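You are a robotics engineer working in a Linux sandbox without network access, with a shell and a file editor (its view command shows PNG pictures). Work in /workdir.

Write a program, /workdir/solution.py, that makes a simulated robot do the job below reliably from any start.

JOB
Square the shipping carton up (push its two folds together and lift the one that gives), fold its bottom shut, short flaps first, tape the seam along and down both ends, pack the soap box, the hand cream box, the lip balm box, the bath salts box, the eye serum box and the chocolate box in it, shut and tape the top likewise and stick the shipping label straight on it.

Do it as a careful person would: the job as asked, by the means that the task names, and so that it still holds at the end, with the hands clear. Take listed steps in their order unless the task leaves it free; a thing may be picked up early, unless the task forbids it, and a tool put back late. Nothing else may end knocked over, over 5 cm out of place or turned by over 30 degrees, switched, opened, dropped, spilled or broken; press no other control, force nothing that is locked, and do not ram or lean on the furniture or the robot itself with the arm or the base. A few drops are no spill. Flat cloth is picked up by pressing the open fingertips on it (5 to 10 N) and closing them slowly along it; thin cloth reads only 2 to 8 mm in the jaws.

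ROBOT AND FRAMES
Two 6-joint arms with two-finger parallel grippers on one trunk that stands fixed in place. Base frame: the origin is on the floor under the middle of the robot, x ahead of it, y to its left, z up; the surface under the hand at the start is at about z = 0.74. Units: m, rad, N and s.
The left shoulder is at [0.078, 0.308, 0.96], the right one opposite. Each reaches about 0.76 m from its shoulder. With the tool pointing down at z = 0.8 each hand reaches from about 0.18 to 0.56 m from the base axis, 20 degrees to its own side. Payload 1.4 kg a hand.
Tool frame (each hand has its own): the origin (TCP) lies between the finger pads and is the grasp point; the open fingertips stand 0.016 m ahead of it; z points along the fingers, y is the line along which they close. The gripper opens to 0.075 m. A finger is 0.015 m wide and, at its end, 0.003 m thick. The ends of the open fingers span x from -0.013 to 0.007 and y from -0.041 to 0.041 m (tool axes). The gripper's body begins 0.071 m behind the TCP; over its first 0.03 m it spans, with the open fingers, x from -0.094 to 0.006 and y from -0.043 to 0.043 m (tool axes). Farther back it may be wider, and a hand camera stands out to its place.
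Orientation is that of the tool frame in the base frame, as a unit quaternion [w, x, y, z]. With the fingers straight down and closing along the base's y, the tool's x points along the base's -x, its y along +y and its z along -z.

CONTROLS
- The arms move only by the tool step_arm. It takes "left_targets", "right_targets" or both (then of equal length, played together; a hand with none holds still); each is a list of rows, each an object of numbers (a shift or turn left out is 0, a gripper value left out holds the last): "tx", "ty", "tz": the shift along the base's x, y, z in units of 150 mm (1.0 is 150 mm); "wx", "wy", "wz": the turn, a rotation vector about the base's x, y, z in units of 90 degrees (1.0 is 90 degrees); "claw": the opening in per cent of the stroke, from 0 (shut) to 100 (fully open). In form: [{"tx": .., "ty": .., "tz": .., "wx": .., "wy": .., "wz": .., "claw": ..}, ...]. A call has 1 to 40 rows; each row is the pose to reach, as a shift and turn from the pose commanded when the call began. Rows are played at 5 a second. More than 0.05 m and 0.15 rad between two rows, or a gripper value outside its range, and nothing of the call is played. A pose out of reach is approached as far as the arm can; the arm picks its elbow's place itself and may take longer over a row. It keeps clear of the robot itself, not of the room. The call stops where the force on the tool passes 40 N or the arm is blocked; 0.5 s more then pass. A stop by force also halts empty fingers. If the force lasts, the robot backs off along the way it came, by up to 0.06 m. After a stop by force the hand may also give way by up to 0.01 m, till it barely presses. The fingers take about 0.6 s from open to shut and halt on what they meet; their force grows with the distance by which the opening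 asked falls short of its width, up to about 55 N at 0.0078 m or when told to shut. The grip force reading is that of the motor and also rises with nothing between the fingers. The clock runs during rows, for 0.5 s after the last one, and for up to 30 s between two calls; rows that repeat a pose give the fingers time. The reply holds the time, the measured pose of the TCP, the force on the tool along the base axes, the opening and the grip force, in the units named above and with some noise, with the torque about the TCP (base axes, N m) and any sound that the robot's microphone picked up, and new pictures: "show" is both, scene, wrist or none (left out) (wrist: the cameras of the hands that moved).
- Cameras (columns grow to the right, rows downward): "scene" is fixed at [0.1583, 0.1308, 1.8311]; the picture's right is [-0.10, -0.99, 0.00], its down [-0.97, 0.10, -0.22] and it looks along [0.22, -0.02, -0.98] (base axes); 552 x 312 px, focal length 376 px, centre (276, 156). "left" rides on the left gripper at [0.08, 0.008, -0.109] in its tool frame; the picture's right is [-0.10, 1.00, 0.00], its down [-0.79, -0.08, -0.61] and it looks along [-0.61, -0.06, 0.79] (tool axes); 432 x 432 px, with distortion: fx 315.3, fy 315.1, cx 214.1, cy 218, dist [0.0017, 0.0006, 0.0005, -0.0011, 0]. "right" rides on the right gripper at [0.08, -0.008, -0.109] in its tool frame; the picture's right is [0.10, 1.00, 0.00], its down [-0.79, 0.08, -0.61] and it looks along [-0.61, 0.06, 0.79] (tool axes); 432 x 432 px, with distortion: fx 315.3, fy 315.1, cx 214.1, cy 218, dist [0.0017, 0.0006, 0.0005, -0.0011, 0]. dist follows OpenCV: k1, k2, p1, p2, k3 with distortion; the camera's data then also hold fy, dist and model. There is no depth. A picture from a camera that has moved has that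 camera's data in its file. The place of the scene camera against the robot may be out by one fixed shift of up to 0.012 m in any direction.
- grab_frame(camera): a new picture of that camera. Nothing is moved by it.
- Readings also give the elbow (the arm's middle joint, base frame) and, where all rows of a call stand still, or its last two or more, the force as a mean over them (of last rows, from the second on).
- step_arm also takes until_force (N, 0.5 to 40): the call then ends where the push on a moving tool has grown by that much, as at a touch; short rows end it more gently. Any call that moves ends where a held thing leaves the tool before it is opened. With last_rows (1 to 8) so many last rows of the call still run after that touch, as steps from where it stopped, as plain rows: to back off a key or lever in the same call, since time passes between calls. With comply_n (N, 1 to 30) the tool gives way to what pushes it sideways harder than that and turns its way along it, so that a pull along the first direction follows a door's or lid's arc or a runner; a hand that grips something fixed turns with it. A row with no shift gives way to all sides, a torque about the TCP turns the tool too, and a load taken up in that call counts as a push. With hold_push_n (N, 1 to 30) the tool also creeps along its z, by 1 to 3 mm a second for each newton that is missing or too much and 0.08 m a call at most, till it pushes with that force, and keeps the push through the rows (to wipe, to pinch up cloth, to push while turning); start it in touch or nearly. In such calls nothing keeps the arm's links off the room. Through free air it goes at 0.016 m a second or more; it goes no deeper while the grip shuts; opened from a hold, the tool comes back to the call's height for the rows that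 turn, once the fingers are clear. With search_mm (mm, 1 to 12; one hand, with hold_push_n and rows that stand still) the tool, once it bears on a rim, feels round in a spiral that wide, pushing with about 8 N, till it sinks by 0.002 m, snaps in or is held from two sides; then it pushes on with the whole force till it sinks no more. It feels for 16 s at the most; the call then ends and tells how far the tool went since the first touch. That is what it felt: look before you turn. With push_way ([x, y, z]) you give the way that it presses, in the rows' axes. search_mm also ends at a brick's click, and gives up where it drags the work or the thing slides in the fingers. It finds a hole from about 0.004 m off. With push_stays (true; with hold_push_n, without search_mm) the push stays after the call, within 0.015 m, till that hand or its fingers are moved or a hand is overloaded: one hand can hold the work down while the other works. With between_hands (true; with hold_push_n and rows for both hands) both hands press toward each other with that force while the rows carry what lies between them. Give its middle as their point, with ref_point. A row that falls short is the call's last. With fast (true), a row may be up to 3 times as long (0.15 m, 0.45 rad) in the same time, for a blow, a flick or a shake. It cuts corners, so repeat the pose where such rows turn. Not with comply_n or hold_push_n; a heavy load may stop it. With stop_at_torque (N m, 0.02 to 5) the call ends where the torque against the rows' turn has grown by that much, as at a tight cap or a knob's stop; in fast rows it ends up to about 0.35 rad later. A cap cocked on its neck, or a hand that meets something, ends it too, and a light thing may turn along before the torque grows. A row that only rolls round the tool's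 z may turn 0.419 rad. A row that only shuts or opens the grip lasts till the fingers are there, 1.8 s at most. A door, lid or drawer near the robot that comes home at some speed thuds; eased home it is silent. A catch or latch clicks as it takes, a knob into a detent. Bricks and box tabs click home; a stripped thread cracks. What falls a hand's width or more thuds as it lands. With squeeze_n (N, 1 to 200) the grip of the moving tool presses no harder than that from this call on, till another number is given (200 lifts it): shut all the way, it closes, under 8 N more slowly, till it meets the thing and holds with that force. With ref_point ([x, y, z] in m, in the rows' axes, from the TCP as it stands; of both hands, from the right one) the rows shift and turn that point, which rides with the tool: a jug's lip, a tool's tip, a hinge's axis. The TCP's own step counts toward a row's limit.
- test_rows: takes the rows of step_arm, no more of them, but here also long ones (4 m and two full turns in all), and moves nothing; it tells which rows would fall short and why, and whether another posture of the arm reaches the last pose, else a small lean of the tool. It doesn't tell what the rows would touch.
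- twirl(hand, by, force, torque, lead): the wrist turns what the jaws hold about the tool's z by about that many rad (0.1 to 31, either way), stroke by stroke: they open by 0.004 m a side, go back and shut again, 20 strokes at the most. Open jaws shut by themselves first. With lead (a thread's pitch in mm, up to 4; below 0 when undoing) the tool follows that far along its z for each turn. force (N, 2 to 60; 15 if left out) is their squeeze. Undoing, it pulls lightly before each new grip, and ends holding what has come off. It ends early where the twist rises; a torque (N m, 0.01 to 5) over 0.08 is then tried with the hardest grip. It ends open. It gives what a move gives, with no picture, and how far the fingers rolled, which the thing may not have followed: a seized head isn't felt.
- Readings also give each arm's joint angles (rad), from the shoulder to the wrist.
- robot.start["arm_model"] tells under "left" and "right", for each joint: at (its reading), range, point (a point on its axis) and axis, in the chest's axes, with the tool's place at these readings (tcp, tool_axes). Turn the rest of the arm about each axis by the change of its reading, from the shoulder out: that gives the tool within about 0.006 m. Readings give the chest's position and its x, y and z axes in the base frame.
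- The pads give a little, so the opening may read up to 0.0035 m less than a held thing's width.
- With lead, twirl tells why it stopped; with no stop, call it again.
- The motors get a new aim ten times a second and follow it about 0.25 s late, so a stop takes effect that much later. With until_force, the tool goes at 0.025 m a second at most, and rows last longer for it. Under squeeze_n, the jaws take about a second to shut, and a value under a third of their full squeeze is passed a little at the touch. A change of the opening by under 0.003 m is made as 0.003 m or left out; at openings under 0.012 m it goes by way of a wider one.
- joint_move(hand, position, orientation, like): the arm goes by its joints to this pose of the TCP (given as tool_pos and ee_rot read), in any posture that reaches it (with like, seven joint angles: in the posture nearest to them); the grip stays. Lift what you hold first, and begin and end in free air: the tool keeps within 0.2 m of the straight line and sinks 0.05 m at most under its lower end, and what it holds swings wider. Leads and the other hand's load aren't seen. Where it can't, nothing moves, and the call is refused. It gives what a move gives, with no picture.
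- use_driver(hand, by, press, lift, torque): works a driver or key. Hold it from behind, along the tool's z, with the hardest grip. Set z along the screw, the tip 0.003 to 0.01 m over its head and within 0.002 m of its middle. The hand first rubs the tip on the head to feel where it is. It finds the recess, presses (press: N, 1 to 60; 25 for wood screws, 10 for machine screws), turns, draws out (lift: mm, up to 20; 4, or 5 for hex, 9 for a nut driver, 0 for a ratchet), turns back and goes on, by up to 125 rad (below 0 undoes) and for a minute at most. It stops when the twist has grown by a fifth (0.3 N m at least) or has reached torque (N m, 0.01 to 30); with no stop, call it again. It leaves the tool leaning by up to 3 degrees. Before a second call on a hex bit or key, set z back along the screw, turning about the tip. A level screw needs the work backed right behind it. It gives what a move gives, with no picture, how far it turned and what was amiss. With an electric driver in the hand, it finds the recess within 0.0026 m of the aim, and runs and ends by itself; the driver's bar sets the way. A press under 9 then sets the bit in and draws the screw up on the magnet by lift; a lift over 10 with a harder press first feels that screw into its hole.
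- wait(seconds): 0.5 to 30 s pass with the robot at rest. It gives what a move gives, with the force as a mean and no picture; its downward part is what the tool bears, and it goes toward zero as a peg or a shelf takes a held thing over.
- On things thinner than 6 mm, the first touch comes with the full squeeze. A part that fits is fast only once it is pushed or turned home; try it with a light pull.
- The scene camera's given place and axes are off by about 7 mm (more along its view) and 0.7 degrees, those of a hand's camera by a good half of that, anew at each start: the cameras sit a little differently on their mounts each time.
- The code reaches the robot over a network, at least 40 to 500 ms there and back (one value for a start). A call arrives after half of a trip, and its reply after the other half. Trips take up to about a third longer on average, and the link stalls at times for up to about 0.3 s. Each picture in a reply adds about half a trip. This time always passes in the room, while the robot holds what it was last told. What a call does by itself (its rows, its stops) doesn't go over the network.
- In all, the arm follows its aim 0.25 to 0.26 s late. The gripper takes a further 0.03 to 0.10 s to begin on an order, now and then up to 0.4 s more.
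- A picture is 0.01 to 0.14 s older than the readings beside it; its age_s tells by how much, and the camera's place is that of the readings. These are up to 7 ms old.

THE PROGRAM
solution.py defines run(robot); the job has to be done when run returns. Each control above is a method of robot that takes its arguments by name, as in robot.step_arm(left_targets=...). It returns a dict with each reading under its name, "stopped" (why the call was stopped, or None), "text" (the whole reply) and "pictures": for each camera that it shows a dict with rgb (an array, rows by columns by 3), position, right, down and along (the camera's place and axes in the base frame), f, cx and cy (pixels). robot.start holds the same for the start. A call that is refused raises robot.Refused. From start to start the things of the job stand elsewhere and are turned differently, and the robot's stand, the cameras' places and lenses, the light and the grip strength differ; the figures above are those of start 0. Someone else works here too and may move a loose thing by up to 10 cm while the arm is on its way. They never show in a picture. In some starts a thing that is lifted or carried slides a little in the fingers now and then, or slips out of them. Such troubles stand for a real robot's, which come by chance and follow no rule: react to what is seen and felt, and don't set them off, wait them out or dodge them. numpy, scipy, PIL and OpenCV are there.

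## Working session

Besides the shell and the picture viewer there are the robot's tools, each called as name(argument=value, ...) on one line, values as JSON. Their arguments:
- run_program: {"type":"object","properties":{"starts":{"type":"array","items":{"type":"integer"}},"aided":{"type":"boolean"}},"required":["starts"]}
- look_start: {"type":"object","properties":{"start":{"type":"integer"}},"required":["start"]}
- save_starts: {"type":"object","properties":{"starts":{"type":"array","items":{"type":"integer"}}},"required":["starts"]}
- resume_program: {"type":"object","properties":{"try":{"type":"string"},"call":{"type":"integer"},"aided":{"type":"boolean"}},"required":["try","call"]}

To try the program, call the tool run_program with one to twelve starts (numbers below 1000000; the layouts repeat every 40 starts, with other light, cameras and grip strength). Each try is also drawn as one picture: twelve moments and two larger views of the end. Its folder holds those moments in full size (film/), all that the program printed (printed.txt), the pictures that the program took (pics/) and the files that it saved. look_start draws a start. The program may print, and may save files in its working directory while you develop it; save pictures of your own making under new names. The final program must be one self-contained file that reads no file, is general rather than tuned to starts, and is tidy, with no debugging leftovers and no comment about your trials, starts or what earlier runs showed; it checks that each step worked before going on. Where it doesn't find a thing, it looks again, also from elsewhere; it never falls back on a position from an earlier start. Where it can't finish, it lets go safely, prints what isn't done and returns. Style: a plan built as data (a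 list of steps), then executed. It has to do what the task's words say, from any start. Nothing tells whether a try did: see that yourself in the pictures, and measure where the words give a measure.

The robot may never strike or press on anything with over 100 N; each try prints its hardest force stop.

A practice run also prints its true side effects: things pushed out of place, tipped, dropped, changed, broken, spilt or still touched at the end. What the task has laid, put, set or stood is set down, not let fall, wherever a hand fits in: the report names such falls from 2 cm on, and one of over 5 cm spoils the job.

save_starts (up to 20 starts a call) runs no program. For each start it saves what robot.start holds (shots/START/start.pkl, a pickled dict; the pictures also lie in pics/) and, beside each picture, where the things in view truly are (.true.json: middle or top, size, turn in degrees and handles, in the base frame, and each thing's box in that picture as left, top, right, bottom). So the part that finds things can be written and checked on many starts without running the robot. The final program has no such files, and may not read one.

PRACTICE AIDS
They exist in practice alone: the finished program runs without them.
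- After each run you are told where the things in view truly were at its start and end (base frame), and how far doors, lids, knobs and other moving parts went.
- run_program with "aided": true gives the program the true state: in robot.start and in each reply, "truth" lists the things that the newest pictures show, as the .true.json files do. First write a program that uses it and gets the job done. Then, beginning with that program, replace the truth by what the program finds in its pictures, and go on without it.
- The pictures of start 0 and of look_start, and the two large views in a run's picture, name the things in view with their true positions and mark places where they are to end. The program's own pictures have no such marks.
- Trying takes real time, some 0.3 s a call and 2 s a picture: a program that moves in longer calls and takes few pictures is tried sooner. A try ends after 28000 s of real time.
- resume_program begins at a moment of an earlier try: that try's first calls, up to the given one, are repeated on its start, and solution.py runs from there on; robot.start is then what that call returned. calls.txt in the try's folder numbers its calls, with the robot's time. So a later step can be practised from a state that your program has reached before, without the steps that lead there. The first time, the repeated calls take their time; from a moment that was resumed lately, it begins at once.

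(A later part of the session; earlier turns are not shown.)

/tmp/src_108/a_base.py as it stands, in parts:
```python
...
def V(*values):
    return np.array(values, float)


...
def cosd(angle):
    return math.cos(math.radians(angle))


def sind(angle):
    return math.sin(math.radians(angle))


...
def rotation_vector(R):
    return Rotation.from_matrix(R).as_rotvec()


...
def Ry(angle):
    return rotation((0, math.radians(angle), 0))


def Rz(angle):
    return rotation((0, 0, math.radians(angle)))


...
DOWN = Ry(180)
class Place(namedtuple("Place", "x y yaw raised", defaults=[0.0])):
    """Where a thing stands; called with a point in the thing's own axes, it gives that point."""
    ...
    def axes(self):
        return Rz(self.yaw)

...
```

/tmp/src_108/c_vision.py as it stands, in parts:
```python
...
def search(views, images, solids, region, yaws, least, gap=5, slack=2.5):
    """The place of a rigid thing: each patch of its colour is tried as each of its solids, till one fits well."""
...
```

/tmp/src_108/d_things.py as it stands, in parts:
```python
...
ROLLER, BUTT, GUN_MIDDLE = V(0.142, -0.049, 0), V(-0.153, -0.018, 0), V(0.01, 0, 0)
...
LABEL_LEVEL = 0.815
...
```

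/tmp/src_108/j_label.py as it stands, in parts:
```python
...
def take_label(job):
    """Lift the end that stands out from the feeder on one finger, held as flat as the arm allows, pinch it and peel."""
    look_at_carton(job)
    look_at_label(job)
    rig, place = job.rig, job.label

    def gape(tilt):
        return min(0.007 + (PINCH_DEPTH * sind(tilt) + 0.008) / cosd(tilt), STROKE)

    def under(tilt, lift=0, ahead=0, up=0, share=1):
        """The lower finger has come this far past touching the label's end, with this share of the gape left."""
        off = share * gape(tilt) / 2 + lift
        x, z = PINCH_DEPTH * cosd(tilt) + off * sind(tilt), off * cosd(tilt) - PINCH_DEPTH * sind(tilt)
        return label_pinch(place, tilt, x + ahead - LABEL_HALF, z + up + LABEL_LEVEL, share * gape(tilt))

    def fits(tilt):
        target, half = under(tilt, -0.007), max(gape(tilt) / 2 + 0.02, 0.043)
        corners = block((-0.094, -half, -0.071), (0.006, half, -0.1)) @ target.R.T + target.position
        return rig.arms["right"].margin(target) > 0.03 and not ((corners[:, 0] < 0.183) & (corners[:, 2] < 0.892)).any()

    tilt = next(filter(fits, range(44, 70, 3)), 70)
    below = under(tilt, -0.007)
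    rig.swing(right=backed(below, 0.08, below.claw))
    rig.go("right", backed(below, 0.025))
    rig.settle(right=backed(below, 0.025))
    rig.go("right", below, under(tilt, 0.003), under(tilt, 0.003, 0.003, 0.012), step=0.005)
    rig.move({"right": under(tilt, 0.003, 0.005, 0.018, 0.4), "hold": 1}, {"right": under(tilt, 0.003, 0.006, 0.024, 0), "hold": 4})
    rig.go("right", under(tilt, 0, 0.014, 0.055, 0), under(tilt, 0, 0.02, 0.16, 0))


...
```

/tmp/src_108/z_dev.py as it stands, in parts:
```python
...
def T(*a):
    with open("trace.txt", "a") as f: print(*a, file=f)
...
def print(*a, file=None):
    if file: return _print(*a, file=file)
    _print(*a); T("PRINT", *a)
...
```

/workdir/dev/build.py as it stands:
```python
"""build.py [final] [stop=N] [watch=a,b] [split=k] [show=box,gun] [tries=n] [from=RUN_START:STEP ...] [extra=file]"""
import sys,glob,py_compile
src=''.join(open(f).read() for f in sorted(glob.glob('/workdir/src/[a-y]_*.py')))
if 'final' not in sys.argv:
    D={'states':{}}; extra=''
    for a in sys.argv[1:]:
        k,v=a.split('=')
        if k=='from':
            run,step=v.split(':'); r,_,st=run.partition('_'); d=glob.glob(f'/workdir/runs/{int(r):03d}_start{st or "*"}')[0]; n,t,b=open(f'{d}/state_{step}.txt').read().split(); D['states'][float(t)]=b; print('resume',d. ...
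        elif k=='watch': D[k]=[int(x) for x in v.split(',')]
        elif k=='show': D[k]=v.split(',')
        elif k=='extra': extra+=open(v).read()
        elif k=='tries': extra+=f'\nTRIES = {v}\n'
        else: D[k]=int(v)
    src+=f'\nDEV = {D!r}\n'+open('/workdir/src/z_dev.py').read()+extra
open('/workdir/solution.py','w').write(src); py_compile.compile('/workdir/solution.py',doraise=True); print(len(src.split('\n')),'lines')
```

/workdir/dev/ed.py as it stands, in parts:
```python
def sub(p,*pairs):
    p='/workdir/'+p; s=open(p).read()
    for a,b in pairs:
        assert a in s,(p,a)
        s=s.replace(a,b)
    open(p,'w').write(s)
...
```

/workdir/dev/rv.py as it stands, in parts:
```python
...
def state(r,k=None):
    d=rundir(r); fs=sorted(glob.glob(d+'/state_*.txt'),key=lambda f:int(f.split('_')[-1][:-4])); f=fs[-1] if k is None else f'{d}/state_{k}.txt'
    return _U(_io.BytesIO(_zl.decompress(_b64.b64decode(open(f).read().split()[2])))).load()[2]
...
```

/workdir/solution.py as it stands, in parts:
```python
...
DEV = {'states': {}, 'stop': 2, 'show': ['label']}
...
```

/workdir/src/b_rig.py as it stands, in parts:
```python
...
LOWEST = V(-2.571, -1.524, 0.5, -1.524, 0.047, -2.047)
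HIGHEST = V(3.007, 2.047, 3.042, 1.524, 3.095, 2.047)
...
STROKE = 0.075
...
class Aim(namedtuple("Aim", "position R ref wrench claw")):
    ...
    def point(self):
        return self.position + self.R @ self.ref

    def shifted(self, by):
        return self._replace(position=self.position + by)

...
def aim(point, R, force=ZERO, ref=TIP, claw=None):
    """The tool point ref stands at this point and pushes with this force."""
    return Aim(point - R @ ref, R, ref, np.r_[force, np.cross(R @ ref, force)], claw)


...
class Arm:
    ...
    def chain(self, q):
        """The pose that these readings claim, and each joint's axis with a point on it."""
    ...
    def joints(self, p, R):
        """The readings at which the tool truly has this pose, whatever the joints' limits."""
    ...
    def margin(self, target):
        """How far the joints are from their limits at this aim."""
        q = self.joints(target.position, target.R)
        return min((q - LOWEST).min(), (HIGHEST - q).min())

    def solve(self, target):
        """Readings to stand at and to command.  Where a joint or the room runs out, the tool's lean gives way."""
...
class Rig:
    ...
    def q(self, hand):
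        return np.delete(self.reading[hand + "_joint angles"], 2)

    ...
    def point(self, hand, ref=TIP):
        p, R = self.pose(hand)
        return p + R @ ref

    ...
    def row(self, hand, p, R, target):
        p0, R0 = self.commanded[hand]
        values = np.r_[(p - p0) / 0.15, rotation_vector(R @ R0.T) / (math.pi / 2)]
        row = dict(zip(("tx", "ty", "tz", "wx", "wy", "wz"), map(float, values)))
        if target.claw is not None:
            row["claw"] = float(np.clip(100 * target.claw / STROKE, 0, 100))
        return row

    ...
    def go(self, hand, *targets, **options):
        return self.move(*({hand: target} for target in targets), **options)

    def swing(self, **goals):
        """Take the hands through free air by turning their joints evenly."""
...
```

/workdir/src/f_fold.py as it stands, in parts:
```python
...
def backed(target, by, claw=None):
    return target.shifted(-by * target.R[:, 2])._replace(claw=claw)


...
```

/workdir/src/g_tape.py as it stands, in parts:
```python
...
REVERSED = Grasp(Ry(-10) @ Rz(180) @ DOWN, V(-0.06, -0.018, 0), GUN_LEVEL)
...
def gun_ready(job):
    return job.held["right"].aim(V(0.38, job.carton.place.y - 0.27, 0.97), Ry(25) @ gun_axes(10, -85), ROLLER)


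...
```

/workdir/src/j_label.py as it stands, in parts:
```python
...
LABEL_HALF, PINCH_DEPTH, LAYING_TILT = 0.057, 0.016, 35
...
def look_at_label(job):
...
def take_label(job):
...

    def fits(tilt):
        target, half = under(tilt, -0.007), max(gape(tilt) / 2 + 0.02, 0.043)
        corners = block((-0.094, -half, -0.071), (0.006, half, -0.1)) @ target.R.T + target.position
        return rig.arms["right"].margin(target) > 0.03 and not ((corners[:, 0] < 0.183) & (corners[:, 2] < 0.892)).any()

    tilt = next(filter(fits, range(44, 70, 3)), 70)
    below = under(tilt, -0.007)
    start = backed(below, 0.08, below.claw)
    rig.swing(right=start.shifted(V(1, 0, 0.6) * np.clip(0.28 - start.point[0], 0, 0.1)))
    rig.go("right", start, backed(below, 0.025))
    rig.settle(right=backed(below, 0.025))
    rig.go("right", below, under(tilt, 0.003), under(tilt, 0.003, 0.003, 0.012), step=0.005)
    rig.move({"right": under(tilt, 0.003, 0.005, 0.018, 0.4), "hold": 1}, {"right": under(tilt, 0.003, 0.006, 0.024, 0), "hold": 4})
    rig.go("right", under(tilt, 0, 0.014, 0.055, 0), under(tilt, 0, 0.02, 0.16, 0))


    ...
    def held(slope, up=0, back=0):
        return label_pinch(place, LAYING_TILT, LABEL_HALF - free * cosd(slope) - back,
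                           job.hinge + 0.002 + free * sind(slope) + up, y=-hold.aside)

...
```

```bash
cd /workdir && ls -l --time-style=full-iso runs/109_start*/trace.txt runs/109_start*/state_1.txt | awk '{print $7,$9}' | cut -c1-8,19- | paste - - ; cat > /tmp/lab36.py <<'E'

def _after(job):
    look_at_label(job)
    rig, place0 = job.rig, job.label
    arm = rig.arms["right"]
    for roll in (-90, 90):
        rig.swing(right=aim(V(0.3,-0.3,0.93), Ry(-20) @ Rz(roll) @ DOWN, claw=STROKE))
        for off in (-90,-60,-45,-30,-15,0,15,30,45,60,90):
            line = []
            for tilt in (45,55,65,70,75,80,85,90):
                place = Place(*place0(-LABEL_HALF + 0.012 * abs(sind(off)), -0.03 * sind(off))[:2], place0.yaw + off)
                gape = min(0.007 + (PINCH_DEPTH * sind(tilt) + 0.008) / max(cosd(tilt), 0.01), STROKE)
                o = gape / 2 - 0.007
                x, z = PINCH_DEPTH * cosd(tilt) + o * sind(tilt), o * cosd(tilt) - PINCH_DEPTH * sind(tilt)
                t = aim(place(x, 0, z + LABEL_LEVEL), place.axes @ Ry(tilt - 90) @ Rz(roll) @ DOWN, claw=gape)
                m = arm.margin(t)
                if m < -0.05: line.append("lim "); continue
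                p, R = arm.chain(np.clip(arm.joints(t.position, t.R), LOWEST, HIGHEST))[:2]
                try: txt = rig.robot.r.test_rows(right_targets=[rig.row("right", p, R, t)])["text"]
                except rig.robot.Refused as e: txt = "REF " + str(e)
                if off == 0 and tilt in (70, 90): T(txt[-400:])
                import re
                k = re.search(r"short by ([0-9.]+)", txt)
                line.append(f"{float(k.group(1))*1000:4.0f}" if k else " ok ")
            T("GRID", roll, f"{off:4d}", " ".join(line))
DEV["after"] = _after
E
python3 dev/build.py stop=2 extra=/tmp/lab36.py show=label
```

```text
15:15:06 runs/109_start154/state_1.txt	15:49:00 runs/109_start154/trace.txt
15:14:23 runs/109_start155/state_1.txt	15:46:06 runs/109_start155/trace.txt
15:13:40 runs/109_start156/state_1.txt	15:54:26 runs/109_start156/trace.txt
15:14:20 runs/109_start158/state_1.txt	15:52:16 runs/109_start158/trace.txt
15:15:01 runs/109_start159/state_1.txt	15:51:36 runs/109_start159/trace.txt
15:15:05 runs/109_start161/state_1.txt	15:47:51 runs/109_start161/trace.txt
15:13:34 runs/109_start166/state_1.txt	15:50:47 runs/109_start166/trace.txt
15:14:19 runs/109_start174/state_1.txt	15:53:54 runs/109_start174/trace.txt
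15:14:21 runs/109_start177/state_1.txt	15:52:05 runs/109_start177/trace.txt
15:15:08 runs/109_start182/state_1.txt	15:53:27 runs/109_start182/trace.txt
15:13:33 runs/109_start184/state_1.txt	16:24:08 runs/109_start184/trace.txt
15:13:42 runs/109_start186/state_1.txt	15:55:39 runs/109_start186/trace.txt
2409 lines
```

resume_program(try="111_start36", call=1)

```text
start 36: the program ran to its end; ended at 102 s after 149 calls; force stops 0; side effects: none; picture: runs/112_start36/film.png
truly, at the start (base frame, m): soap box middle [0.26, 0.433, 0.754], turned -80.0 degrees; shipping carton inside top [0.369, 0.231, 0.818], turned -120.0 degrees; hand cream box middle [0.25, 0.535, 0.755], turned -87.0 degrees; lip balm box middle [0.388, 0.446, 0.752], turned -66.0 degrees; bath salts box middle [0.377, 0.553, 0.756], turned -55.0 degrees; eye serum box middle [0.502, 0.381, 0.756], turned -103.0 degrees; chocolate box middle [0.503, 0.547, 0.751], turned -77.0 degrees; shipping label middle [0.252, -0.309, 0.815], turned -96.0 degrees; shipping carton back wall middle [0.329, 0.08, 0.751], turned to 178.0 degrees (shut 90.0, open 0.0); shipping carton back bottom flap middle [0.255, 0.124, 0.751], turned to 0.0 degrees (shut 90.0, open 0.0); shipping carton back top flap middle [0.404, 0.037, 0.751], turned to 0.0 degrees (shut 90.0, open 0.0); shipping carton front bottom flap middle [0.33, 0.253, 0.742], turned to 0.0 degrees (shut 90.0, open 0.0); shipping carton left wall middle [0.423, 0.24, 0.748], turned to 2.0 degrees (shut 90.0, open 0.0); shipping carton left bottom flap middle [0.352, 0.282, 0.748], turned to 0.0 degrees (shut 90.0, open 0.0); shipping carton front top flap middle [0.479, 0.166, 0.742], turned to 0.0 degrees (shut 90.0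, open 0.0); shipping carton left top flap middle [0.494, 0.198, 0.748], turned to 0.0 degrees (shut 90.0, open 0.0)
truly, at the end (base frame, m): shipping carton middle [0.405, 0.21, 0.742], turned -120.0 degrees; shipping carton inside top [0.369, 0.231, 0.818], turned -120.0 degrees; bath salts box middle [0.377, 0.553, 0.756], turned -55.0 degrees; eye serum box middle [0.502, 0.381, 0.756], turned -103.0 degrees; chocolate box middle [0.503, 0.547, 0.751], turned -77.0 degrees; shipping label middle [0.252, -0.309, 0.815], turned -96.0 degrees; label feeder middle [0.278, -0.312, 0.777], turned -96.0 degrees; blue tape gun middle [0.448, -0.159, 0.769], turned 0.0 degrees; shipping carton left wall middle [0.423, 0.24, 0.748], turned to 2.0 degrees (shut 90.0, open 0.0); shipping carton left bottom flap middle [0.352, 0.282, 0.748], turned to 0.0 degrees (shut 90.0, open 0.0); shipping carton front bottom flap middle [0.33, 0.253, 0.742], turned to 0.0 degrees (shut 90.0, open 0.0); shipping carton left top flap middle [0.494, 0.198, 0.748], turned to 0.0 degrees (shut 90.0, open 0.0); shipping carton front top flap middle [0.479, 0.166, 0.742], turned to 0.0 degrees (shut 90.0, open 0.0); carton leaflet middle [0.674, 0.196, 0.873], turned -88.0 degrees; mirror rest middle [0.475, -0.575, 0.751], turned -90.0 degrees; shipping carton right top flap middle [0.382, 0.008, 0.744], turned to -0.0 degrees (shut 90.0, open 0.0)
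truly, parts that move: shipping carton back wall turns from 90 (shut) to 0 (open) degrees: 178 at the start, 178 to 178 on the way, 178 at the end; shipping carton back bottom flap turns from 90 (shut) to 0 (open) degrees: 0 at the start, 0 to 0 on the way, 0 at the end; shipping carton back top flap turns from 90 (shut) to 0 (open) degrees: 0 at the start, 0 to 0 on the way, 0 at the end; shipping carton front bottom flap turns from 90 (shut) to 0 (open) degrees: 0 at the start, 0 to 0 on the way, 0 at the end; shipping carton left wall turns from 90 (shut) to 0 (open) degrees: 2 at the start, 2 to 2 on the way, 2 at the end; shipping carton left bottom flap turns from 90 (shut) to 0 (open) degrees: 0 at the start, 0 to 0 on the way, 0 at the end; shipping carton front top flap turns from 90 (shut) to 0 (open) degrees: 0 at the start, 0 to 0 on the way, 0 at the end; shipping carton left top flap turns from 90 (shut) to 0 (open) degrees: 0 at the start, 0 to 0 on the way, 0 at the end
stopped 29 63
```

```bash
cd /workdir && d=$(ls -d runs/112*); tail -34 $d/trace.txt | cut -c1-400
```

```text
    fit [ 0.584  0.008 33.519] share 0.44 n 14
PRINT stopped 29 63
[30] t=68 | r [ 0.185 -0.256  0.977] e[-1 -2  1] r0 F[1 1 1] op75 
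[31] right t=68 
    fit [ 0.316 -0.423  0.783] share 0.34 n 18
    fit [ 0.25  -0.306 -5.187] share 1.00 n 78
[32] t=75 | r [ 0.298 -0.303  0.929] e[-2 -3 -1] r1 F[ 1 -0 -0] op75 
GRID -90  -90  107 lim  lim  lim  lim  lim  lim  lim 
GRID -90  -60 lim  lim  lim  lim  lim  lim  lim  lim 
GRID -90  -45 lim  lim  lim  lim  lim  lim  lim  lim 
GRID -90  -30 lim  lim  lim    27   24   21   17   14
GRID -90  -15 lim  lim    31   24   20   17   14    9
right hand would fall short: row 1 (row 1: the arm would meet the robot's body; short by 0.018 m and 0.017 rad; no clear posture reaches the last pose from here; it does with the tool turned by [0.035, 0.524, 0.017] rad about the base axes)
right hand would fall short: row 1 (row 1: the arm would meet the robot's body; short by 0.003 m and 0.0 rad; no clear posture reaches the last pose from here; it does with the tool turned by [0.017, 0.262, 0.017] rad about the base axes)
GRID -90    0 lim  lim    28   18   15   11    8    3
GRID -90   15 lim    34   23   13    9    5  ok   ok 
GRID -90   30   42   31   19    9    4  ok   ok   ok 
GRID -90   45   54   43   26    5  ok   ok   ok   ok 
GRID -90   60   59   49   36   27   22   14  ok   ok 
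GRID -90   90   61   59   55   52   50   48   45   43
[33] t=92 | r [ 0.299 -0.303  0.929] e[-1 -3 -1] r1 F[0 0 0] op75 
GRID 90  -90  ok    46   43   40   37   34   30   26
GRID 90  -60   47   35   17    5  ok   ok   ok   ok 
GRID 90  -45   42   29   11  ok   ok   ok   ok   ok 
GRID 90  -30   45   35   21   10  ok   ok   ok   ok 
GRID 90  -15   43   39   25   15   11    6  ok   ok 
right hand would fall short: row 1 (row 1: the arm would meet the robot's body; short by 0.018 m and 0.017 rad; no clear posture reaches the last pose from here; it does with the tool turned by [-0.332, 0.384, -0.105] rad about the base axes)
every row is in reach
GRID 90    0 lim  lim    28   18   14    9    5  ok 
GRID 90   15 lim  lim    31   21   18   15   11    6
GRID 90   30 lim  lim    32   25   22   19   16   14
GRID 90   45 lim  lim  lim  lim  lim  lim  lim  lim 
GRID 90   60 lim  lim  lim  lim  lim  lim  lim  lim 
GRID 90   90   98 lim  lim  lim  lim  lim  lim  lim 
```

```bash
cd /workdir && python3 - <<'E'
exec(open('/workdir/dev/ed.py').read())
sub('src/j_label.py',
('''    start = backed(below, 0.08, below.claw)
    rig.swing(right=start.shifted(V(1, 0, 0.6) * np.clip(0.28 - start.point[0], 0, 0.1)))
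    rig.go("right", start, backed(below, 0.025))
''','''    rig.swing(right=backed(below, 0.08, below.claw))
    rig.go("right", backed(below, 0.025))
'''))
E
cat > /tmp/chk.py <<'E'
exec(open('/workdir/dev/rv.py').read())
job=state('109_184',9); arm=job.rig.arms['right']
job.held['right']=REVERSED
for y in (0.02,0.06,0.1,0.15,0.2):
    job.carton=job.carton._replace(place=job.carton.place._replace(y=y))
    t=gun_ready(job); q,c=arm.solve(t); p0,R0=arm.chain(q)[:2]; p1,R1=arm.chain(c)[:2]
    print(y, round(arm.margin(t),2), q.round(2), 'sag',np.linalg.norm(p1-p0).round(3), np.linalg.norm(rotation_vector(R1@R0.T)).round(3), 'tcp',t.position.round(3), 'butt',(t.position+t.R@REVERSED.axes.T@(BUTT-REVERSED.at)).round(3))
E
python3 /tmp/chk.py; python3 dev/lint.py; python3 dev/build.py; cp -r src /tmp/src_113
```

```text
0.02 0.79 [-0.11 -0.08  1.46  0.74  1.28 -0.02] sag 0.027 0.097 tcp [ 0.472 -0.298  1.146] butt [ 0.512 -0.306  1.23 ]
0.06 0.81 [ 0.03 -0.09  1.48  0.71  1.39  0.06] sag 0.028 0.099 tcp [ 0.472 -0.258  1.146] butt [ 0.512 -0.266  1.23 ]
0.1 0.82 [ 0.17 -0.08  1.47  0.7   1.51  0.14] sag 0.028 0.1 tcp [ 0.472 -0.218  1.146] butt [ 0.512 -0.226  1.23 ]
0.15 0.82 [ 0.33 -0.03  1.43  0.7   1.64  0.24] sag 0.029 0.101 tcp [ 0.472 -0.168  1.146] butt [ 0.512 -0.176  1.23 ]
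0.2 0.81 [0.48 0.05 1.35 0.71 1.76 0.32] sag 0.029 0.101 tcp [ 0.472 -0.118  1.146] butt [ 0.512 -0.126  1.23 ]
2382 lines
```

run_program(starts=[200,201,202,203,204,205,206,207,219,224,227,235])

```text
start 200: the program ran to its end; ended at 1362 s after 524 calls; force stops 0; side effects: none; picture: runs/113_start200/film.png
truly, at the start (base frame, m): shipping carton middle [0.364, 0.171, 0.742], turned -75.0 degrees; soap box middle [0.318, 0.364, 0.754], turned -83.0 degrees; shipping carton inside top [0.323, 0.16, 0.818], turned -75.0 degrees; hand cream box middle [0.362, 0.515, 0.755], turned -100.0 degrees; lip balm box middle [0.439, 0.337, 0.752], turned -111.0 degrees; bath salts box middle [0.448, 0.441, 0.756], turned -94.0 degrees; eye serum box middle [0.565, 0.31, 0.756], turned -120.0 degrees; chocolate box middle [0.598, 0.461, 0.751], turned -128.0 degrees; shipping carton back bottom flap middle [0.318, 0.004, 0.751], turned to 0.0 degrees (shut 90.0, open 0.0); shipping carton front bottom flap middle [0.28, 0.149, 0.742], turned to 0.0 degrees (shut 90.0, open 0.0); shipping carton back wall middle [0.401, 0.026, 0.751], turned to 178.0 degrees (shut 90.0, open 0.0); shipping carton left bottom flap middle [0.275, 0.184, 0.748], turned to 0.0 degrees (shut 90.0, open 0.0); shipping carton left wall middle [0.355, 0.205, 0.748], turned to 2.0 degrees (shut 90.0, open 0.0); shipping carton back top flap middle [0.485, 0.048, 0.751], turned to 0.0 degrees (shut 90.0, open 0.0); shipping carton front top flap middle [0.447, 0.193, 0.742], turned to 0.0 degrees (shut 90.0, open 0.0); shipping carton left top flap middle [0.434, 0.226, 0.748], turned to 0.0 degrees (shut 90.0, open 0.0)
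truly, at the end (base frame, m): shipping carton middle [0.486, 0.123, 0.79], turned -69.0 degrees; shipping label middle [0.417, 0.103, 0.84], turned 21.0 degrees; shipping carton left top flap middle [0.388, 0.165, 0.834], turned to 89.9 degrees (shut 90.0, open 0.0); shipping carton back top flap middle [0.378, 0.083, 0.838], turned to 90.1 degrees (shut 90.0, open 0.0); shipping carton left wall middle [0.375, 0.201, 0.79], turned to 90.1 degrees (shut 90.0, open 0.0); shipping carton back wall middle [0.342, 0.069, 0.79], turned to 89.9 degrees (shut 90.0, open 0.0); shipping carton front top flap middle [0.451, 0.109, 0.838], turned to 90.2 degrees (shut 90.0, open 0.0); blue tape gun middle [0.421, -0.225, 0.769], turned -1.0 degrees; shipping carton right top flap middle [0.441, 0.027, 0.834], turned to 89.9 degrees (shut 90.0, open 0.0); label feeder middle [0.475, -0.371, 0.777], turned -84.0 degrees; shipping carton right wall middle [0.454, -0.009, 0.79], turned to 90.1 degrees (shut 90.0, open 0.0)
truly, parts that move: shipping carton back bottom flap turns from 90 (shut) to 0 (open) degrees: 0 at the start, -19.9 to 90.3 on the way, 90 at the end; shipping carton front bottom flap turns from 90 (shut) to 0 (open) degrees: 0 at the start, -1 to 90.3 on the way, 90 at the end; shipping carton back wall turns from 90 (shut) to 0 (open) degrees: 178 at the start, 45 to 178 on the way, 89.9 at the end; shipping carton left bottom flap turns from 90 (shut) to 0 (open) degrees: 0 at the start, 0 to 138.4 on the way, 89.7 at the end; shipping carton left wall turns from 90 (shut) to 0 (open) degrees: 2 at the start, 2 to 135 on the way, 90.1 at the end; shipping carton back top flap turns from 90 (shut) to 0 (open) degrees: 0 at the start, -1.4 to 90.3 on the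 way, 90.1 at the end; shipping carton front top flap turns from 90 (shut) to 0 (open) degrees: 0 at the start, 0 to 90.3 on the way, 90.2 at the end; shipping carton left top flap turns from 90 (shut) to 0 (open) degrees: 0 at the start, -108.3 to 135.2 on the way, 89.9 at the end
pack the eye serum box: the eye serum box is not between the fingers
ok 524 1362

start 201: the program ran to its end; ended at 1583 s after 737 calls; force stops 0; side effects: none; picture: runs/113_start201/film.png
truly, at the start (base frame, m): shipping carton middle [0.38, 0.086, 0.742], turned -80.0 degrees; soap box middle [0.246, 0.288, 0.754], turned -56.0 degrees; shipping carton inside top [0.339, 0.079, 0.818], turned -80.0 degrees; hand cream box middle [0.226, 0.409, 0.755], turned -115.0 degrees; lip balm box middle [0.355, 0.304, 0.752], turned -79.0 degrees; bath salts box middle [0.365, 0.385, 0.756], turned -81.0 degrees; eye serum box middle [0.484, 0.289, 0.756], turned -50.0 degrees; chocolate box middle [0.55, 0.386, 0.751], turned -86.0 degrees; shipping label middle [0.306, -0.421, 0.815], turned -97.0 degrees; shipping carton back bottom flap middle [0.322, -0.077, 0.751], turned to 0.0 degrees (shut 90.0, open 0.0); shipping carton front bottom flap middle [0.295, 0.071, 0.742], turned to 0.0 degrees (shut 90.0, open 0.0); shipping carton left bottom flap middle [0.293, 0.106, 0.748], turned to 0.0 degrees (shut 90.0, open 0.0); shipping carton back wall middle [0.407, -0.061, 0.751], turned to 178.0 degrees (shut 90.0, open 0.0); shipping carton left wall middle [0.374, 0.121, 0.748], turned to 2.0 degrees (shut 90.0, open 0.0); shipping carton back top flap middle [0.492, -0.046, 0.751], turned to 0.0 degrees (shut 90.0, open 0.0); shipping carton front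 top flap middle [0.465, 0.101, 0.742], turned to 0.0 degrees (shut 90.0, open 0.0)
truly, at the end (base frame, m): shipping carton middle [0.322, 0.028, 0.79], turned 97.0 degrees; soap box middle [0.427, 0.09, 0.761], turned -172.0 degrees; shipping carton inside top [0.398, 0.038, 0.748], turned 97.0 degrees; hand cream box middle [0.443, -0.003, 0.762], turned -170.0 degrees; lip balm box middle [0.441, 0.042, 0.789], turned -173.0 degrees; bath salts box middle [0.377, -0.013, 0.763], turned -174.0 degrees; eye serum box middle [0.371, 0.077, 0.763], turned -173.0 degrees; chocolate box middle [0.55, 0.388, 0.751], turned -88.0 degrees; shipping label middle [0.306, -0.421, 0.815], turned -97.0 degrees; shipping carton right top flap middle [0.38, 0.183, 0.852], turned to -62.1 degrees (shut 90.0, open 0.0); shipping carton front top flap middle [0.323, 0.028, 0.876], turned to 1.2 degrees (shut 90.0, open 0.0); shipping carton left top flap middle [0.417, -0.107, 0.851], turned to -64.4 degrees (shut 90.0, open 0.0); shipping carton right wall middle [0.385, 0.149, 0.79], turned to 89.5 degrees (shut 90.0, open 0.0); label feeder middle [0.332, -0.424, 0.777], turned -97.0 degrees; shipping carton left wall middle [0.412, -0.073, 0.79], turned to 89.5 degrees (shut 90.0, open 0.0); shipping carton back top flap middle [0.476, 0.049, 0.876], turned to -1.4 degrees (shut 90.0, open 0.0)
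truly, parts that move: shipping carton back bottom flap turns from 90 (shut) to 0 (open) degrees: 0 at the start, -19.4 to 90.3 on the way, 90 at the end; shipping carton front bottom flap turns from 90 (shut) to 0 (open) degrees: 0 at the start, 0 to 90.3 on the way, 90.1 at the end; shipping carton left bottom flap turns from 90 (shut) to 0 (open) degrees: 0 at the start, -0.1 to 140.3 on the way, 89.8 at the end; shipping carton back wall turns from 90 (shut) to 0 (open) degrees: 178 at the start, 45 to 178 on the way, 90.5 at the end; shipping carton left wall turns from 90 (shut) to 0 (open) degrees: 2 at the start, 2 to 135 on the way, 89.5 at the end; shipping carton back top flap turns from 90 (shut) to 0 (open) degrees: 0 at the start, -2.7 to 1.3 on the way, -1.4 at the end; shipping carton front top flap turns from 90 (shut) to 0 (open) degrees: 0 at the start, 0 to 1.2 on the way, 1.2 at the end; shipping carton right bottom flap turns from 90 (shut) to 0 (open) degrees: -0 at the start, -0 to 139.3 on the way, 89.8 at the end
clear the spot to work at: the eye serum box is not between the fingers
pack the chocolate box: the chocolate box is not to be seen
pack the chocolate box: the chocolate box is not to be seen
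pack the chocolate box: the chocolate box is not to be seen
pack the chocolate box: the chocolate box is not to be seen
pack the chocolate box: the chocolate box is not to be seen
pack the chocolate box: the chocolate box is not to be seen
pack the chocolate box: the chocolate box is not to be seen
FAILED pack the chocolate box

start 202: the program ran to its end; ended at 1770 s after 696 calls; force stops 0; side effects: none; picture: runs/113_start202/film.png
truly, at the start (base frame, m): shipping carton middle [0.391, 0.054, 0.742], turned -116.0 degrees; soap box middle [0.265, 0.262, 0.754], turned -66.0 degrees; shipping carton inside top [0.353, 0.072, 0.818], turned -116.0 degrees; hand cream box middle [0.277, 0.342, 0.755], turned -94.0 degrees; lip balm box middle [0.39, 0.243, 0.752], turned -76.0 degrees; bath salts box middle [0.397, 0.382, 0.756], turned -80.0 degrees; eye serum box middle [0.554, 0.255, 0.756], turned -100.0 degrees; chocolate box middle [0.511, 0.329, 0.751], turned -78.0 degrees; shipping carton back bottom flap middle [0.248, -0.044, 0.751], turned to 0.0 degrees (shut 90.0, open 0.0); shipping carton back wall middle [0.326, -0.081, 0.751], turned to 178.0 degrees (shut 90.0, open 0.0); shipping carton front bottom flap middle [0.313, 0.091, 0.742], turned to 0.0 degrees (shut 90.0, open 0.0); shipping carton left bottom flap middle [0.332, 0.121, 0.748], turned to 0.0 degrees (shut 90.0, open 0.0); shipping carton back top flap middle [0.403, -0.119, 0.751], turned to 0.0 degrees (shut 90.0, open 0.0); shipping carton left wall middle [0.406, 0.085, 0.748], turned to 2.0 degrees (shut 90.0, open 0.0); shipping carton front top flap middle [0.468, 0.016, 0.742], turned to 0.0 degrees (shut 90.0, open 0.0); shipping carton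 left top flap middle [0.48, 0.049, 0.748], turned to 0.0 degrees (shut 90.0, open 0.0)
truly, at the end (base frame, m): shipping carton middle [0.485, 0.064, 0.79], turned -72.0 degrees; shipping label middle [0.416, 0.037, 0.84], turned 18.0 degrees; shipping carton left top flap middle [0.388, 0.11, 0.834], turned to 89.9 degrees (shut 90.0, open 0.0); shipping carton left wall middle [0.376, 0.146, 0.79], turned to 89.9 degrees (shut 90.0, open 0.0); shipping carton back top flap middle [0.375, 0.028, 0.838], turned to 90.1 degrees (shut 90.0, open 0.0); shipping carton back wall middle [0.339, 0.016, 0.79], turned to 90.1 degrees (shut 90.0, open 0.0); shipping carton front top flap middle [0.448, 0.052, 0.838], turned to 90.2 degrees (shut 90.0, open 0.0); shipping carton right top flap middle [0.435, -0.03, 0.834], turned to 89.9 degrees (shut 90.0, open 0.0); blue tape gun middle [0.433, -0.289, 0.769], turned -4.0 degrees; shipping carton right wall middle [0.447, -0.066, 0.79], turned to 89.9 degrees (shut 90.0, open 0.0)
truly, parts that move: shipping carton back bottom flap turns from 90 (shut) to 0 (open) degrees: 0 at the start, -19.9 to 90.3 on the way, 90 at the end; shipping carton back wall turns from 90 (shut) to 0 (open) degrees: 178 at the start, 45 to 178 on the way, 90.1 at the end; shipping carton front bottom flap turns from 90 (shut) to 0 (open) degrees: 0 at the start, -1.3 to 90.3 on the way, 90 at the end; shipping carton left bottom flap turns from 90 (shut) to 0 (open) degrees: 0 at the start, 0 to 140.1 on the way, 89.7 at the end; shipping carton back top flap turns from 90 (shut) to 0 (open) degrees: 0 at the start, -4.5 to 90.3 on the way, 90.1 at the end; shipping carton left wall turns from 90 (shut) to 0 (open) degrees: 2 at the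 start, 2 to 135 on the way, 89.9 at the end; shipping carton front top flap turns from 90 (shut) to 0 (open) degrees: 0 at the start, -0.2 to 90.3 on the way, 90.2 at the end; shipping carton left top flap turns from 90 (shut) to 0 (open) degrees: 0 at the start, -111.4 to 135.3 on the way, 89.9 at the end
pack the soap box: the move was stopped: stopped in row 6 (left hand): the held thing left the tool; the commanded pose is now the measured one
fold the long top flaps: that did not work
press the label down: that did not work
ok 696 1770

start 203: the program ran to its end; ended at 1579 s after 645 calls; force stops 0; side effects: none; picture: runs/113_start203/film.png
truly, at the start (base frame, m): shipping carton middle [0.396, 0.053, 0.742], turned -84.0 degrees; soap box middle [0.41, 0.266, 0.754], turned -61.0 degrees; shipping carton inside top [0.354, 0.049, 0.818], turned -84.0 degrees; hand cream box middle [0.502, 0.447, 0.755], turned -102.0 degrees; lip balm box middle [0.519, 0.256, 0.752], turned -70.0 degrees; eye serum box middle [0.65, 0.254, 0.756], turned -110.0 degrees; chocolate box middle [0.658, 0.361, 0.751], turned -69.0 degrees; shipping label middle [0.407, -0.466, 0.815], turned -96.0 degrees; shipping carton back bottom flap middle [0.327, -0.105, 0.751], turned to 0.0 degrees (shut 90.0, open 0.0); shipping carton front bottom flap middle [0.31, 0.044, 0.742], turned to 0.0 degrees (shut 90.0, open 0.0); shipping carton left bottom flap middle [0.31, 0.079, 0.748], turned to 0.0 degrees (shut 90.0, open 0.0); shipping carton back wall middle [0.413, -0.095, 0.751], turned to 178.0 degrees (shut 90.0, open 0.0); shipping carton left wall middle [0.392, 0.088, 0.748], turned to 2.0 degrees (shut 90.0, open 0.0); shipping carton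 back top flap middle [0.499, -0.086, 0.751], turned to 0.0 degrees (shut 90.0, open 0.0); shipping carton front top flap middle [0.482, 0.063, 0.742], turned to 0.0 degrees (shut 90.0, open 0.0); shipping carton left top flap middle [0.474, 0.098, 0.748], turned to 0.0 degrees (shut 90.0, open 0.0)
truly, at the end (base frame, m): shipping carton middle [0.487, 0.065, 0.79], turned -70.0 degrees; shipping label middle [0.413, 0.037, 0.84], turned 19.0 degrees; shipping carton left top flap middle [0.39, 0.109, 0.834], turned to 89.9 degrees (shut 90.0, open 0.0); shipping carton left wall middle [0.377, 0.145, 0.79], turned to 89.9 degrees (shut 90.0, open 0.0); shipping carton back top flap middle [0.379, 0.026, 0.838], turned to 90.2 degrees (shut 90.0, open 0.0); shipping carton back wall middle [0.343, 0.013, 0.79], turned to 90.1 degrees (shut 90.0, open 0.0); shipping carton front top flap middle [0.451, 0.053, 0.838], turned to 90.2 degrees (shut 90.0, open 0.0); shipping carton right top flap middle [0.44, -0.03, 0.834], turned to 89.9 degrees (shut 90.0, open 0.0); shipping carton right wall middle [0.453, -0.066, 0.79], turned to 89.9 degrees (shut 90.0, open 0.0); shipping carton back bottom flap middle [0.379, 0.026, 0.742], turned to 90.0 degrees (shut 90.0, open 0.0)
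truly, parts that move: shipping carton back bottom flap turns from 90 (shut) to 0 (open) degrees: 0 at the start, -18.8 to 90.3 on the way, 90 at the end; shipping carton front bottom flap turns from 90 (shut) to 0 (open) degrees: 0 at the start, -1.4 to 90.4 on the way, 90 at the end; shipping carton left bottom flap turns from 90 (shut) to 0 (open) degrees: 0 at the start, 0 to 139.6 on the way, 89.7 at the end; shipping carton back wall turns from 90 (shut) to 0 (open) degrees: 178 at the start, 45 to 178 on the way, 90.1 at the end; shipping carton left wall turns from 90 (shut) to 0 (open) degrees: 2 at the start, 2 to 135 on the way, 89.9 at the end; shipping carton back top flap turns from 90 (shut) to 0 (open) degrees: 0 at the start, -2.3 to 90.3 on the way, 90.2 at the end; shipping carton front top flap turns from 90 (shut) to 0 (open) degrees: 0 at the start, 0 to 90.3 on the way, 90.2 at the end; shipping carton left top flap turns from 90 (shut) to 0 (open) degrees: 0 at the start, -108.3 to 135.2 on the way, 89.9 at the end
calibrate the arms: the fingertips do not stand out in the pictures
turn the carton round: the move was stopped: stopped in row 1 (right hand): the held thing left the tool; the commanded pose is now the measured one
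tape the bottom from the other end: the tape gun is not to be seen
ok 645 1579

start 204: the program ran to its end; ended at 1810 s after 678 calls; force stops 0; side effects: none; picture: runs/113_start204/film.png
truly, at the start (base frame, m): shipping carton middle [0.471, 0.168, 0.742], turned -122.0 degrees; soap box middle [0.263, 0.379, 0.754], turned -88.0 degrees; shipping carton inside top [0.435, 0.19, 0.818], turned -122.0 degrees; hand cream box middle [0.277, 0.469, 0.755], turned -121.0 degrees; lip balm box middle [0.359, 0.386, 0.752], turned -72.0 degrees; bath salts box middle [0.403, 0.487, 0.756], turned -116.0 degrees; eye serum box middle [0.521, 0.34, 0.756], turned -111.0 degrees; chocolate box middle [0.555, 0.474, 0.751], turned -119.0 degrees; shipping label middle [0.356, -0.36, 0.815], turned -88.0 degrees; shipping carton right bottom flap middle [0.304, 0.053, 0.744], turned to -0.0 degrees (shut 90.0, open 0.0); shipping carton back bottom flap middle [0.319, 0.085, 0.751], turned to 0.0 degrees (shut 90.0, open 0.0); shipping carton right wall middle [0.374, 0.01, 0.744], turned to 2.0 degrees (shut 90.0, open 0.0); shipping carton back wall middle [0.392, 0.04, 0.751], turned to 178.0 degrees (shut 90.0, open 0.0); shipping carton back top flap middle [0.466, -0.005, 0.751], turned to 0.0 degrees (shut 90.0, open 0.0); blue tape gun middle [0.391, -0.177, 0.769], turned -7.0 degrees; shipping carton left bottom flap middle [0.419, 0.241, 0.748], turned to 0.0 degrees (shut 90.0, open 0.0)
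truly, at the end (base frame, m): shipping carton middle [0.517, 0.121, 0.79], turned -76.0 degrees; shipping label middle [0.446, 0.108, 0.84], turned 14.0 degrees; shipping carton left top flap middle [0.425, 0.175, 0.834], turned to 89.9 degrees (shut 90.0, open 0.0); shipping carton back top flap middle [0.405, 0.094, 0.838], turned to 90.1 degrees (shut 90.0, open 0.0); shipping carton back wall middle [0.367, 0.085, 0.79], turned to 90.0 degrees (shut 90.0, open 0.0); shipping carton left wall middle [0.416, 0.212, 0.79], turned to 90.0 degrees (shut 90.0, open 0.0); label feeder middle [0.382, -0.359, 0.777], turned -88.0 degrees; blue tape gun middle [0.385, -0.181, 0.769], turned -7.0 degrees; shipping carton front top flap middle [0.48, 0.112, 0.838], turned to 90.2 degrees (shut 90.0, open 0.0); shipping carton right top flap middle [0.46, 0.032, 0.834], turned to 89.9 degrees (shut 90.0, open 0.0)
truly, parts that move: shipping carton right bottom flap turns from 90 (shut) to 0 (open) degrees: -0 at the start, -0 to 139 on the way, 89.7 at the end; shipping carton back bottom flap turns from 90 (shut) to 0 (open) degrees: 0 at the start, -18 to 90.3 on the way, 90 at the end; shipping carton right wall turns from 90 (shut) to 0 (open) degrees: 2 at the start, 2 to 135 on the way, 90 at the end; shipping carton back wall turns from 90 (shut) to 0 (open) degrees: 178 at the start, 45 to 178 on the way, 90 at the end; shipping carton back top flap turns from 90 (shut) to 0 (open) degrees: 0 at the start, -0.8 to 90.3 on the way, 90.1 at the end; shipping carton left bottom flap turns from 90 (shut) to 0 (open) degrees: 0 at the start, 0 to 139.2 on the way, 89.7 at the end; shipping carton front bottom flap turns from 90 (shut) to 0 (open) degrees: 0 at the start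, -1.4 to 90.3 on the way, 90 at the end; shipping carton left wall turns from 90 (shut) to 0 (open) degrees: 2 at the start, 2 to 135 on the way, 90 at the end
square the carton up: the move was stopped: stopped in row 13 (right hand): the arm was blocked; the commanded pose is now the measured one
square the carton up: the move was stopped: stopped in row 9 (right hand): the arm was blocked (hand on something outside); the commanded pose is now the measured one
withdraw: the carton does not stand as it should
square the carton up: that did not work
pack the hand cream box: the hand cream box is not between the fingers
pack the lip balm box: the move was stopped: stopped in row 5 (left hand): the held thing left the tool; the commanded pose is now the measured one
put the tape gun back: the move was stopped: stopped in row 5 (right hand): the held thing left the tool; the commanded pose is now the measured one
ok 678 1810

start 205: the program ran to its end; ended at 1492 s after 520 calls; force stops 0; side effects: none; picture: runs/113_start205/film.png
truly, at the start (base frame, m): shipping carton middle [0.521, 0.146, 0.742], turned -86.0 degrees; soap box middle [0.402, 0.331, 0.754], turned -79.0 degrees; shipping carton inside top [0.479, 0.143, 0.818], turned -86.0 degrees; hand cream box middle [0.38, 0.459, 0.755], turned -64.0 degrees; lip balm box middle [0.523, 0.311, 0.752], turned -97.0 degrees; bath salts box middle [0.525, 0.429, 0.756], turned -85.0 degrees; eye serum box middle [0.669, 0.335, 0.756], turned -103.0 degrees; chocolate box middle [0.631, 0.469, 0.751], turned -117.0 degrees; shipping label middle [0.401, -0.418, 0.815], turned -100.0 degrees; shipping carton back bottom flap middle [0.446, -0.01, 0.751], turned to 0.0 degrees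 (shut 90.0, open 0.0); shipping carton right bottom flap middle [0.452, -0.045, 0.744], turned to -0.0 degrees (shut 90.0, open 0.0); shipping carton front bottom flap middle [0.435, 0.139, 0.742], turned to 0.0 degrees (shut 90.0, open 0.0); shipping carton left bottom flap middle [0.436, 0.175, 0.748], turned to 0.0 degrees (shut 90.0, open 0.0); shipping carton back wall middle [0.532, -0.004, 0.751], turned to 178.0 degrees (shut 90.0, open 0.0); blue tape gun middle [0.51, -0.211, 0.769], turned 11.0 degrees; shipping carton left wall middle [0.518, 0.181, 0.748], turned to 2.0 degrees (shut 90.0, open 0.0)
truly, at the end (base frame, m): shipping carton middle [0.521, 0.104, 0.79], turned -78.0 degrees; shipping label middle [0.444, 0.092, 0.84], turned 13.0 degrees; shipping carton left top flap middle [0.431, 0.161, 0.834], turned to 89.9 degrees (shut 90.0, open 0.0); shipping carton back top flap middle [0.408, 0.081, 0.838], turned to 90.1 degrees (shut 90.0, open 0.0); shipping carton left wall middle [0.423, 0.198, 0.79], turned to 89.9 degrees (shut 90.0, open 0.0); shipping carton back wall middle [0.371, 0.073, 0.79], turned to 90.1 degrees (shut 90.0, open 0.0); shipping carton front top flap middle [0.484, 0.097, 0.838], turned to 90.2 degrees (shut 90.0, open 0.0); shipping carton right top flap middle [0.461, 0.017, 0.834], turned to 89.9 degrees (shut 90.0, open 0.0); label feeder middle [0.427, -0.423, 0.777], turned -100.0 degrees
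truly, parts that move: shipping carton back bottom flap turns from 90 (shut) to 0 (open) degrees: 0 at the start, -19.1 to 90.3 on the way, 90 at the end; shipping carton right bottom flap turns from 90 (shut) to 0 (open) degrees: -0 at the start, -0 to 138.8 on the way, 89.7 at the end; shipping carton front bottom flap turns from 90 (shut) to 0 (open) degrees: 0 at the start, -0.9 to 90.4 on the way, 90 at the end; shipping carton left bottom flap turns from 90 (shut) to 0 (open) degrees: 0 at the start, 0 to 139 on the way, 89.7 at the end; shipping carton back wall turns from 90 (shut) to 0 (open) degrees: 178 at the start, 45 to 178 on the way, 90.1 at the end; shipping carton left wall turns from 90 (shut) to 0 (open) degrees: 2 at the start, 2 to 135 on the way, 89.9 at the end; shipping carton left top flap turns from 90 (shut) to 0 (open) degrees: 0 at the start, -110.8 to 135.2 on the way, 89.9 at the end; shipping carton front top flap turns from 90 (shut) to 0 (open) degrees: 0 at the start, 0 to 90.3 on the way, 90.2 at the end
ok 520 1492

start 206: the program ran to its end; ended at 1330 s after 518 calls; force stops 1, the hardest at 40 N; side effects: none; picture: runs/113_start206/film.png
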